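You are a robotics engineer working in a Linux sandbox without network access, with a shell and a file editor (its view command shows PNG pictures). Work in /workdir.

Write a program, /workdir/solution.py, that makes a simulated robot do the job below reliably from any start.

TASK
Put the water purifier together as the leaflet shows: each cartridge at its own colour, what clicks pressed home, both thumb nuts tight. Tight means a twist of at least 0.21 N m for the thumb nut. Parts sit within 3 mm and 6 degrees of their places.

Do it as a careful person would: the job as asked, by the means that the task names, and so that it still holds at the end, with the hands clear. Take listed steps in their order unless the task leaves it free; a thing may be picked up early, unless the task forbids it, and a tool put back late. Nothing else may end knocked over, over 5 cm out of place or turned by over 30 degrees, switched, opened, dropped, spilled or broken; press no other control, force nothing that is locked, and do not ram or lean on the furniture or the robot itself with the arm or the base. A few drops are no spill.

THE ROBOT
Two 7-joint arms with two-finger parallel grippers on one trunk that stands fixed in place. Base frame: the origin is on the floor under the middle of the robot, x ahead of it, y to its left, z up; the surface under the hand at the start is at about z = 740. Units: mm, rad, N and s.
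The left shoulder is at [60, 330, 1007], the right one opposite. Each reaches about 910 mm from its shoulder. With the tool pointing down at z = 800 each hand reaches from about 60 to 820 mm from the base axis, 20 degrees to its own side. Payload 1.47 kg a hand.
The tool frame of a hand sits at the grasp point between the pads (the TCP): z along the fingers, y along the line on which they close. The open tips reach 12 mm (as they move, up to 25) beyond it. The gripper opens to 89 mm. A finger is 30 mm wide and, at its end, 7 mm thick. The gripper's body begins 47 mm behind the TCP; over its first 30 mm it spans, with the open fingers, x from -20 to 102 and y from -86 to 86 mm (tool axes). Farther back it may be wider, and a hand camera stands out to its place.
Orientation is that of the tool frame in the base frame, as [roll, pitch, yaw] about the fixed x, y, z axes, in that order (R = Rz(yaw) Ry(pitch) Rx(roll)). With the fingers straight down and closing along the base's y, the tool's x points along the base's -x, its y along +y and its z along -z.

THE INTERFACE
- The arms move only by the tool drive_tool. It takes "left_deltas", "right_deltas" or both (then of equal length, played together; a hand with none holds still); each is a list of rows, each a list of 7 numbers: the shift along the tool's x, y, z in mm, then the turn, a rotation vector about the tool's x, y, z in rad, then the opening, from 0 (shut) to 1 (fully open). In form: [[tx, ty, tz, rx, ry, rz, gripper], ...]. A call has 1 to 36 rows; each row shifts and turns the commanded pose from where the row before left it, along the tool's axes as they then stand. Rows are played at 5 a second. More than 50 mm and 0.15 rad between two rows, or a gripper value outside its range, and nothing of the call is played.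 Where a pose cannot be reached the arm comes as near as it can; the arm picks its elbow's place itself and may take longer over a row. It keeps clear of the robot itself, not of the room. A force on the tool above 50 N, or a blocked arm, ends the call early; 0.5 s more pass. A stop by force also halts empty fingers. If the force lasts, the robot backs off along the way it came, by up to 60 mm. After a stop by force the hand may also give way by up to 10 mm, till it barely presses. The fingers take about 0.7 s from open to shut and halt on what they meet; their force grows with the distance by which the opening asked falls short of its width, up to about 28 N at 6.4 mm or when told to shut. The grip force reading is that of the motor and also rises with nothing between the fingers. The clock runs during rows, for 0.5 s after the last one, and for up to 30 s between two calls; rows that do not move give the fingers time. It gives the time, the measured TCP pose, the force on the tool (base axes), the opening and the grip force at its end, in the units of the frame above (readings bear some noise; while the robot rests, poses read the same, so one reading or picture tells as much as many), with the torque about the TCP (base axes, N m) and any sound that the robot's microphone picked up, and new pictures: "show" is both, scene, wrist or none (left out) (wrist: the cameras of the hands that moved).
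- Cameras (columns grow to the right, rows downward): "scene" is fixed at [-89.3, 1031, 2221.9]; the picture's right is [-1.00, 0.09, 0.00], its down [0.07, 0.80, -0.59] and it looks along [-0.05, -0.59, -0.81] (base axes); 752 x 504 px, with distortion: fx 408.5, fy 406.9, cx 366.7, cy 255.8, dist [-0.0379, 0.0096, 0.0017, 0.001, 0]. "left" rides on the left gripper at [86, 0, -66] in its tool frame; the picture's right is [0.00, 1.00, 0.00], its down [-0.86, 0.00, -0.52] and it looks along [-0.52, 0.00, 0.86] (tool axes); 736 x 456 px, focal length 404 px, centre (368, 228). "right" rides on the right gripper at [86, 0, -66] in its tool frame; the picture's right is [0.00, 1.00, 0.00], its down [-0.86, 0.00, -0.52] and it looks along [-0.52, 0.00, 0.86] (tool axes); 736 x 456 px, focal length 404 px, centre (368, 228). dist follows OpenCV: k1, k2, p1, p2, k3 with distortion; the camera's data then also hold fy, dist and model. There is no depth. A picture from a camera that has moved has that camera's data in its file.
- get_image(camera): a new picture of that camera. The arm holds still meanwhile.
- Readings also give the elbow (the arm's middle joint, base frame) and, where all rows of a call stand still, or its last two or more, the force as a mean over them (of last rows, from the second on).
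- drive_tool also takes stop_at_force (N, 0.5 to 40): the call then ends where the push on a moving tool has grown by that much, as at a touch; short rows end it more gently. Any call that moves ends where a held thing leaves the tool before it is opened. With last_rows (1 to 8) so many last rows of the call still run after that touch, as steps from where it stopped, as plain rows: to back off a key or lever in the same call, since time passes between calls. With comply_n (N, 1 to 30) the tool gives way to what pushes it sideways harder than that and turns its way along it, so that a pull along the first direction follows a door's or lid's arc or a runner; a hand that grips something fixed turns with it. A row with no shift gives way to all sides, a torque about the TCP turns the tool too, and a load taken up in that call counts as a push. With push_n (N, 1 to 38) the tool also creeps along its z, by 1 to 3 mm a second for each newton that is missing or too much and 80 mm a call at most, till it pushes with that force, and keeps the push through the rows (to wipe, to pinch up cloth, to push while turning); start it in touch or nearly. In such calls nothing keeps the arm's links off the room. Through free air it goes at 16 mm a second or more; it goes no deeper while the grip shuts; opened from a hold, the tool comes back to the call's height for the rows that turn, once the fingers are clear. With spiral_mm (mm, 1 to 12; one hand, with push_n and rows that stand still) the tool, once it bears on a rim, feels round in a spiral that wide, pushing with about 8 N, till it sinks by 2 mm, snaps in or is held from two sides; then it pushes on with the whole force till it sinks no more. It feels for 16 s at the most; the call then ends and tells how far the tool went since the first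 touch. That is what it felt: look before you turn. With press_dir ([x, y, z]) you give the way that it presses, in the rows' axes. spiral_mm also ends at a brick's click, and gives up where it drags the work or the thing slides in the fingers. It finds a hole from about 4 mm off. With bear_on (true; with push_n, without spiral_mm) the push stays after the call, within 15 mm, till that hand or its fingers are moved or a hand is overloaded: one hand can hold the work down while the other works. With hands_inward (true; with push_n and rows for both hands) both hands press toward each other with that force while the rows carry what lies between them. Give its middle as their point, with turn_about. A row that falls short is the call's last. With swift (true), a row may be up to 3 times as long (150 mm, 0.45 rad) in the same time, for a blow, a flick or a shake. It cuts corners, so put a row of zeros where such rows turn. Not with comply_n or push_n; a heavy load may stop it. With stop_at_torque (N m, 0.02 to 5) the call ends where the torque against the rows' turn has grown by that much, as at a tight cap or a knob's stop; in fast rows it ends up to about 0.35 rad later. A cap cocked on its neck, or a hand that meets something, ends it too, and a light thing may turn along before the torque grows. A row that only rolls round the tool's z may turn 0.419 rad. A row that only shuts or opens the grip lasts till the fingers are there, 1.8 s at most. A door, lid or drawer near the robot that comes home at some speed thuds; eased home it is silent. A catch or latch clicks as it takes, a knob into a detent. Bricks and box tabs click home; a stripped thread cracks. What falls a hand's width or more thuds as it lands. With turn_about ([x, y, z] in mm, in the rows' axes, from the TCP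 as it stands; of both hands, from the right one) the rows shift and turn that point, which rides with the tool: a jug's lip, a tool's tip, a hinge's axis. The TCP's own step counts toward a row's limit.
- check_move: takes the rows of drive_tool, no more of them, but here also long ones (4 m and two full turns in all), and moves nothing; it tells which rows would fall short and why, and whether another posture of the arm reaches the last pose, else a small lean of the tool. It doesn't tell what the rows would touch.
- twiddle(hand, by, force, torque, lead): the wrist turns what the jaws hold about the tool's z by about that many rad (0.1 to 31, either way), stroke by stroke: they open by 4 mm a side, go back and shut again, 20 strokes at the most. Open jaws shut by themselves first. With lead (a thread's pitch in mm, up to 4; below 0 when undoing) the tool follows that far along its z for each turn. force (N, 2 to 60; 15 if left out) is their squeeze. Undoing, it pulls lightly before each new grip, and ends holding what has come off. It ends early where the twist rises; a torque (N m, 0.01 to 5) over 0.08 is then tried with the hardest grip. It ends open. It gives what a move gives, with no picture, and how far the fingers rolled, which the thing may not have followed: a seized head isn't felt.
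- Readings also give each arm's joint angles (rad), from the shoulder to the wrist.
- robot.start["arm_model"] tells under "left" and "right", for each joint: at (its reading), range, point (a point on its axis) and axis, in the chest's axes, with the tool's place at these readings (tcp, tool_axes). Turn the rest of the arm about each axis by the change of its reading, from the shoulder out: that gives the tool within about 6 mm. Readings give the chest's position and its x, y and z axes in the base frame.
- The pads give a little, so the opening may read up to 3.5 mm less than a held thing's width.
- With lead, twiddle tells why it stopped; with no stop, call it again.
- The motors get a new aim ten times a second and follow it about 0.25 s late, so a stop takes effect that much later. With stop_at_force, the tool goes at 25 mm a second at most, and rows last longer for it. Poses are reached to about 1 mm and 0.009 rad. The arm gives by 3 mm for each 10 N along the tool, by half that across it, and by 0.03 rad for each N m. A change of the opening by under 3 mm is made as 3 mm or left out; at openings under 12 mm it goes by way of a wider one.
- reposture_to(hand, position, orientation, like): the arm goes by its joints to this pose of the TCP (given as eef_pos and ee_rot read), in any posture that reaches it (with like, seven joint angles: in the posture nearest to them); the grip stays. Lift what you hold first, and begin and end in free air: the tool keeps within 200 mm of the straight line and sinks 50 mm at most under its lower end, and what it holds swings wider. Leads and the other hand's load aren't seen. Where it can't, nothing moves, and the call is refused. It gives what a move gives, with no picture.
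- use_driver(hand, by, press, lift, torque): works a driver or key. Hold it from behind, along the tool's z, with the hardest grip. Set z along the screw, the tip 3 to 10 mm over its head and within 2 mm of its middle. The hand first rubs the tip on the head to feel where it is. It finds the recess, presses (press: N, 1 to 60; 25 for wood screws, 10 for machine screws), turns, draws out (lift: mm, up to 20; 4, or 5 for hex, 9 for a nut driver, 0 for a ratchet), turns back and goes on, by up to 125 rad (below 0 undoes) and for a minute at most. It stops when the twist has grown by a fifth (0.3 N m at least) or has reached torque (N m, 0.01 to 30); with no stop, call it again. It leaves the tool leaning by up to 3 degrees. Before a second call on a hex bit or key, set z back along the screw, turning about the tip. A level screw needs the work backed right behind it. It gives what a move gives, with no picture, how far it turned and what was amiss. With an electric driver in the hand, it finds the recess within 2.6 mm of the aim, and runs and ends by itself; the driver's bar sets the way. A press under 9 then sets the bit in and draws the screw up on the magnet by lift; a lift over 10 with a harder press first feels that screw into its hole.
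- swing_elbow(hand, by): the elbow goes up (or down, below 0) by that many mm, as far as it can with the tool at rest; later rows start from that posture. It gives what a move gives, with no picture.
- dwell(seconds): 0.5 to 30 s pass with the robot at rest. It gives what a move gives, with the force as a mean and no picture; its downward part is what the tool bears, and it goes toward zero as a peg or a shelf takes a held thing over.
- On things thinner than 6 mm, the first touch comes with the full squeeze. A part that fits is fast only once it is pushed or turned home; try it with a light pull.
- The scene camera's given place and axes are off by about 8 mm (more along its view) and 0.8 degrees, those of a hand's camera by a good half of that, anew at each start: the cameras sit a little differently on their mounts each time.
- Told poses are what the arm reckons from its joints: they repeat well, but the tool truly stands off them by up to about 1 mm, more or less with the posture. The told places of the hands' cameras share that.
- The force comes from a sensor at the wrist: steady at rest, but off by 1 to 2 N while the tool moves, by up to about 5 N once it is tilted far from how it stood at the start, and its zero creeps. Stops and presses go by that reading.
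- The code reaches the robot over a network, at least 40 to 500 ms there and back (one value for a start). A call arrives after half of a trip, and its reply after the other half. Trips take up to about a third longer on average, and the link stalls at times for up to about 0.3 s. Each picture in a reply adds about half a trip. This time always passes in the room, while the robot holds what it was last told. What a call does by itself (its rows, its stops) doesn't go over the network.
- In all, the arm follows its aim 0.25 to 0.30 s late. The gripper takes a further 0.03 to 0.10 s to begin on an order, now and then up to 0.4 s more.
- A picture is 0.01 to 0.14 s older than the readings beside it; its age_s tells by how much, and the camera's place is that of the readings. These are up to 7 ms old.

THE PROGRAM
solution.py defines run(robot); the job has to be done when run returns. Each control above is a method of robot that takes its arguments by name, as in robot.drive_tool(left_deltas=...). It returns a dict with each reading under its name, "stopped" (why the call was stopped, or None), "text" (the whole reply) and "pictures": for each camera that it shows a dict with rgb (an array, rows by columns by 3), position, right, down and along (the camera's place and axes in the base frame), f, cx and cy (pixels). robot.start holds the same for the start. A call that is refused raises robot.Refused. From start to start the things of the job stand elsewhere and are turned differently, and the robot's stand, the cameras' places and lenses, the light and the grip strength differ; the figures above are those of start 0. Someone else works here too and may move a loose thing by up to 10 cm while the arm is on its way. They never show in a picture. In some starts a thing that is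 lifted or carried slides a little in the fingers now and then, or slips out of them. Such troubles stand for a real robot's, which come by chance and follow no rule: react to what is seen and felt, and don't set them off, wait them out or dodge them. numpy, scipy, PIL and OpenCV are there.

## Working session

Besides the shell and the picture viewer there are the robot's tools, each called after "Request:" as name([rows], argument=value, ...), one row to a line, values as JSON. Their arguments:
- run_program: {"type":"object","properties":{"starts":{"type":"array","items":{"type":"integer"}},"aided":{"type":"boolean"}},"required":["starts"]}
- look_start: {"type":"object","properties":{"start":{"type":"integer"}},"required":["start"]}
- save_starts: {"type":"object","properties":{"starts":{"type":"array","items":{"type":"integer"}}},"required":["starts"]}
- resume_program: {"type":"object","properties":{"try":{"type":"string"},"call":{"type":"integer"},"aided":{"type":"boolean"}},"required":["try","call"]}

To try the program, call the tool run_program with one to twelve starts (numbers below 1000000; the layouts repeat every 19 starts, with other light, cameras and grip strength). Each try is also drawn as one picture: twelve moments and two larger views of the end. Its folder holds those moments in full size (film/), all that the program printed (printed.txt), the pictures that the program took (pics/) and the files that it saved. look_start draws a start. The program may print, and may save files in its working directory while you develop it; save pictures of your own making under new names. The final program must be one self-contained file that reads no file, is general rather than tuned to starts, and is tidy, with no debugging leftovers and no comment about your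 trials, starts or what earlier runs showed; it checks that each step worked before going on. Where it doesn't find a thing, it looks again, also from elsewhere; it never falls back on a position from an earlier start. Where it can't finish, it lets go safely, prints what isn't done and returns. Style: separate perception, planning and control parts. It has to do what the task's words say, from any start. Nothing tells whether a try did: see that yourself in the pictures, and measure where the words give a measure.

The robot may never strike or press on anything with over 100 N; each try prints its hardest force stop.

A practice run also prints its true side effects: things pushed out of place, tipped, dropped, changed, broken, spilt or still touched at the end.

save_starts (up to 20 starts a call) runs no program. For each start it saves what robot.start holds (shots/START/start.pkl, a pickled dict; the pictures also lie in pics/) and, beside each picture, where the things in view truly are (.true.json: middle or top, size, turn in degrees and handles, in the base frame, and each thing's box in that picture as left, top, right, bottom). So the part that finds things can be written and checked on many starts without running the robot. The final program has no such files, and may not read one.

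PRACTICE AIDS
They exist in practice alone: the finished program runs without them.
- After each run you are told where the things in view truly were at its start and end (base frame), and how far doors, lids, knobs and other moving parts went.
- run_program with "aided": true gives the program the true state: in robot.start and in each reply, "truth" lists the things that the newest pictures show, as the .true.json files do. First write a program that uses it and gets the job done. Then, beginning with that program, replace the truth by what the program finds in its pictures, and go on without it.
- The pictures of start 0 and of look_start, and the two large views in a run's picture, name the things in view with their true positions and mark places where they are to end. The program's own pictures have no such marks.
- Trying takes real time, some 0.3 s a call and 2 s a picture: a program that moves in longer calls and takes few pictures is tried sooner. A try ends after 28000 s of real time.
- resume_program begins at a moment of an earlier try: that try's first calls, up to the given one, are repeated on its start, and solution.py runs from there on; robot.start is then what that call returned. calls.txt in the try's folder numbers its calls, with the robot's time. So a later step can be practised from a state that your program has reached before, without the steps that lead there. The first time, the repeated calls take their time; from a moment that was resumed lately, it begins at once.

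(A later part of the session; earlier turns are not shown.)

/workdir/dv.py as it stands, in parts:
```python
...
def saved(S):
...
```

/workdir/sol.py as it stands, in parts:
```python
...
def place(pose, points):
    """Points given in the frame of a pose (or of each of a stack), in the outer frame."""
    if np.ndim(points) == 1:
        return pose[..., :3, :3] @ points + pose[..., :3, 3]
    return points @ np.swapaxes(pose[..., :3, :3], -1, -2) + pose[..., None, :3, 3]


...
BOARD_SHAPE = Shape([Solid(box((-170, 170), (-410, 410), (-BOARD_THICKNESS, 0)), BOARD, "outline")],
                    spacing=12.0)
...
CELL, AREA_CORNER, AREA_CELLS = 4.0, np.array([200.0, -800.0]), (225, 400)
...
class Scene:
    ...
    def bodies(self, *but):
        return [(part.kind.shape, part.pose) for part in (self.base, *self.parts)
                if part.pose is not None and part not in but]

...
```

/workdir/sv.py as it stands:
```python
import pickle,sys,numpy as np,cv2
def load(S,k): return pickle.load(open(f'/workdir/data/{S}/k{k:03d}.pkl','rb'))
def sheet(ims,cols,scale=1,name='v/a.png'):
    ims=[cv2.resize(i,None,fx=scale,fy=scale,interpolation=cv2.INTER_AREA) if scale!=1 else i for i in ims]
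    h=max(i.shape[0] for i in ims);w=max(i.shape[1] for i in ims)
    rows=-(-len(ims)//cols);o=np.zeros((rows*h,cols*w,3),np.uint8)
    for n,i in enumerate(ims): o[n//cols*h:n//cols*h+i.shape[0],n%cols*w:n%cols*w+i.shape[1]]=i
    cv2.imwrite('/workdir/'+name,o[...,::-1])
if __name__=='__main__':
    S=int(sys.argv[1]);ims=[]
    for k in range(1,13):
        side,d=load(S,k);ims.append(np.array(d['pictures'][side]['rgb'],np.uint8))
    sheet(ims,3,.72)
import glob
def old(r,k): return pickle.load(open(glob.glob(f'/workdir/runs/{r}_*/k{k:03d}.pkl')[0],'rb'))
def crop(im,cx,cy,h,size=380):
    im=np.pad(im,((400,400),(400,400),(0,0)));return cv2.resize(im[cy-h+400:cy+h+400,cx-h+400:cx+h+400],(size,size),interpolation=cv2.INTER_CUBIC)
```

```bash
cd /workdir && cat > t7.py <<'E'
from dv import *
ims=[]
for S in (19,26,34,30):
    sc,V=saved(S)
    im=np.zeros((*AREA_CELLS,3),np.uint8);im[...,0]=np.where(sc.furniture>0,120+sc.furniture,0);im[...,1]=np.where(sc.seen>0,100,0)
    im=cv2.resize(im,None,fx=2,fy=2,interpolation=cv2.INTER_NEAREST)
    for sh,p in sc.bodies()+[(BOARD_SHAPE,sc.board)]:
        c=(place(p,sh.corners)[:,:2]-AREA_CORNER)/CELL*2
        cv2.polylines(im,[cv2.convexHull(np.int32(c[:,::-1]))],True,(255,255,255))
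    ims.append(im[::-1,::-1])
sheet(ims,2)
E
python t7.py; python - <<'E'
import pickle
d=pickle.load(open('/workdir/data/19/k001.pkl','rb'))[1];print(d['text'])
import glob;s=pickle.load(open(sorted(glob.glob('/workdir/shots/*/start.pkl'))[0],'rb'));print(s['arm_model']['left'])
E
sed -n 80,200p devlib.py
```

```text
t: 9.5
left_eef_pos: [590.7, 60.1, 1038.0]
left_ee_rot: [3.141, -0.541, -0.003]
left_contact_force: [0.0, 0.2, 0.0]
left_mean force: [0.01, 0.04, 0.03]
left_wrist_torque: [-0.02, 0.01, 0.0]
left_gripper_width: 88.7
left_grip_force: 0.0
left_joint angles: [0.52, 0.075, 0.021, 1.927, -0.419, 0.707, 0.798]
left_elbow: [124.0, 292.0, 1295.0]
right_eef_pos: [280.3, -449.6, 1079.7]
right_ee_rot: [3.138, -0.003, -0.004]
right_contact_force: [0.1, -0.2, 0.0]
right_mean force: [-0.03, -0.19, 0.0]
right_wrist_torque: [0.03, 0.02, 0.0]
right_gripper_width: 88.7
right_grip_force: 0.3
right_joint angles: [-0.487, -0.784, -0.005, 2.363, -0.005, 1.557, -0.487]
right_elbow: [-90.1, -250.8, 1252.0]
left joints allow a turn about the tool's z of: [3.84, -2.269]
chest position: [-0.1, 0.1, 1007.0]
chest axes: [[1.0, 0.0, 0.0], [0.0, 1.0, 0.0], [0.0, 0.0, 1.0]]
{'at': [0.66794, -0.35186, -0.26983, 2.1403, -0.09442, 1.34268, -2.70683], 'range': [[-3.05433, 3.05433], [-2.02458, 2.05949], [-3.05433, 3.05433], [-0.05236, 3.15905], [-3.05433, 3.05433], [-1.65806, 3.10669], [-3.05433, 3.05433]], 'point': [[60.0, 330.0, 0.0], [60.0, 330.0, 0.0], [-19.3, 392.5, 275.0], [26.7, 374.1, 292.5], [348.1, 232.7, 290.1], [348.1, 232.7, 290.1], [417.0, 200.6, 193.1]], 'axis': [[0.0, 0.0, -1.0], [0.6194, 0.7851, 0.0], [0.2706, -0.2135, -0.9387], [0.4005, 0.9117, -0.0919], [-0.8832, 0.4108, 0.2264], [0.4217, 0.9067, -0.0001], [0.0002, 0.0, 1.0]], 'slides': [False, False, False, False, False, False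, False], 'tcp': [416.9, 200.6, 43.3], 'tool_axes': [[-1.0, 0.0007, 0.0002], [0.0007, 1.0, 0.0], [-0.0002, 0.0, -1.0]]}
    def hold(s,n=3,**kw): return s.play([[0,0,0,0,0,0,s.g]]*n,'hold',**kw)
    def call(s,name,**kw):
        s.last=getattr(s.r,name)(**kw);s.sync();brief(s.last,s.side,name);return s.last
def tr(d,*names):
    for t in d.get('truth',[]):
        if any(n in t['name'] for n in names): print('   TRUE',t['name'],t['centre'],t.get('yaw'),t.get('tilt'))
def find(d,name,near=None):
    T=[t for t in d['truth'] if name in t['name']]
    if near is not None: T.sort(key=lambda t:np.linalg.norm(np.array(t['centre'][:2])-near[:2]))
    return np.array(T[0]['centre']),T[0]['yaw']
def repo(H,p,R,like=None):
    kw={} if like is None else dict(like=like)
    H.call('reposture_to',hand=H.side,position=[float(v) for v in p],orientation=[float(v) for v in Rot.from_matrix(R).as_euler('xyz')],**kw);print('   q',H.last[H.side+'_joint angles'])
from kin import Kin
def canon(H,p,R):
    K=Kin(H.model,H.side);q,e=K.posture(p,R);print('   canon',q.round(2),e.round(1));repo(H,p,R,[float(v) for v in q[0]])
def hands(robot):
    L=Hand(robot,'left');R=Hand(robot,'right')
    L.model=R.model=pickle.load(open('/workdir/shots/6/start.pkl','rb'))
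    return L,R
def seat(H,n=25,sp=3):
    d=H.hold(3,push_n=n,spiral_mm=sp)
    if 'snap' not in d['text'] and 'click' not in d['text']: H.hold(10,push_n=n)
def simulate(K,q,poses):
    q=np.array(q,float)[None];p0,R0,_,_=K.fk(q);p0=p0[0];R0=R0[0]
    for p,R in poses:
        rv=Rot.from_matrix(R0.T@R).as_rotvec();worst=0;p=np.array(p,float)
        for u in np.linspace(0,1,20): q,e=K.solve(q,p0+(p-p0)*u,R0@Rot.from_rotvec(rv*u).as_matrix(),4);worst=max(worst,e[0])
        P=K.fk(q)[2][0];print('  sim',p,q[0].round(2),'err',round(worst,1),'elbow',P[3].round(),'j6',P[5].round());p0,R0=p,R
def push(H,depth,f=25,**kw):
    H.sync();d=H.go(H.p+[0,0,-depth],step=4,stop_at_force=f,tag='push',**kw);return d
def low(o,z,xy,t=24.7):
    "TCP such that the lowest pad corner is at z and the pad's tip region is over xy"
    s=abs(o[2,0]);c=-o[2,2];h=t*c+15.5*s
    g=(t-8)*o[:,2]-np.sign(o[2,0])*o[:,0]*min(8,20*s)
    return np.array([xy[0]-g[0],xy[1]-g[1],z+h])
```

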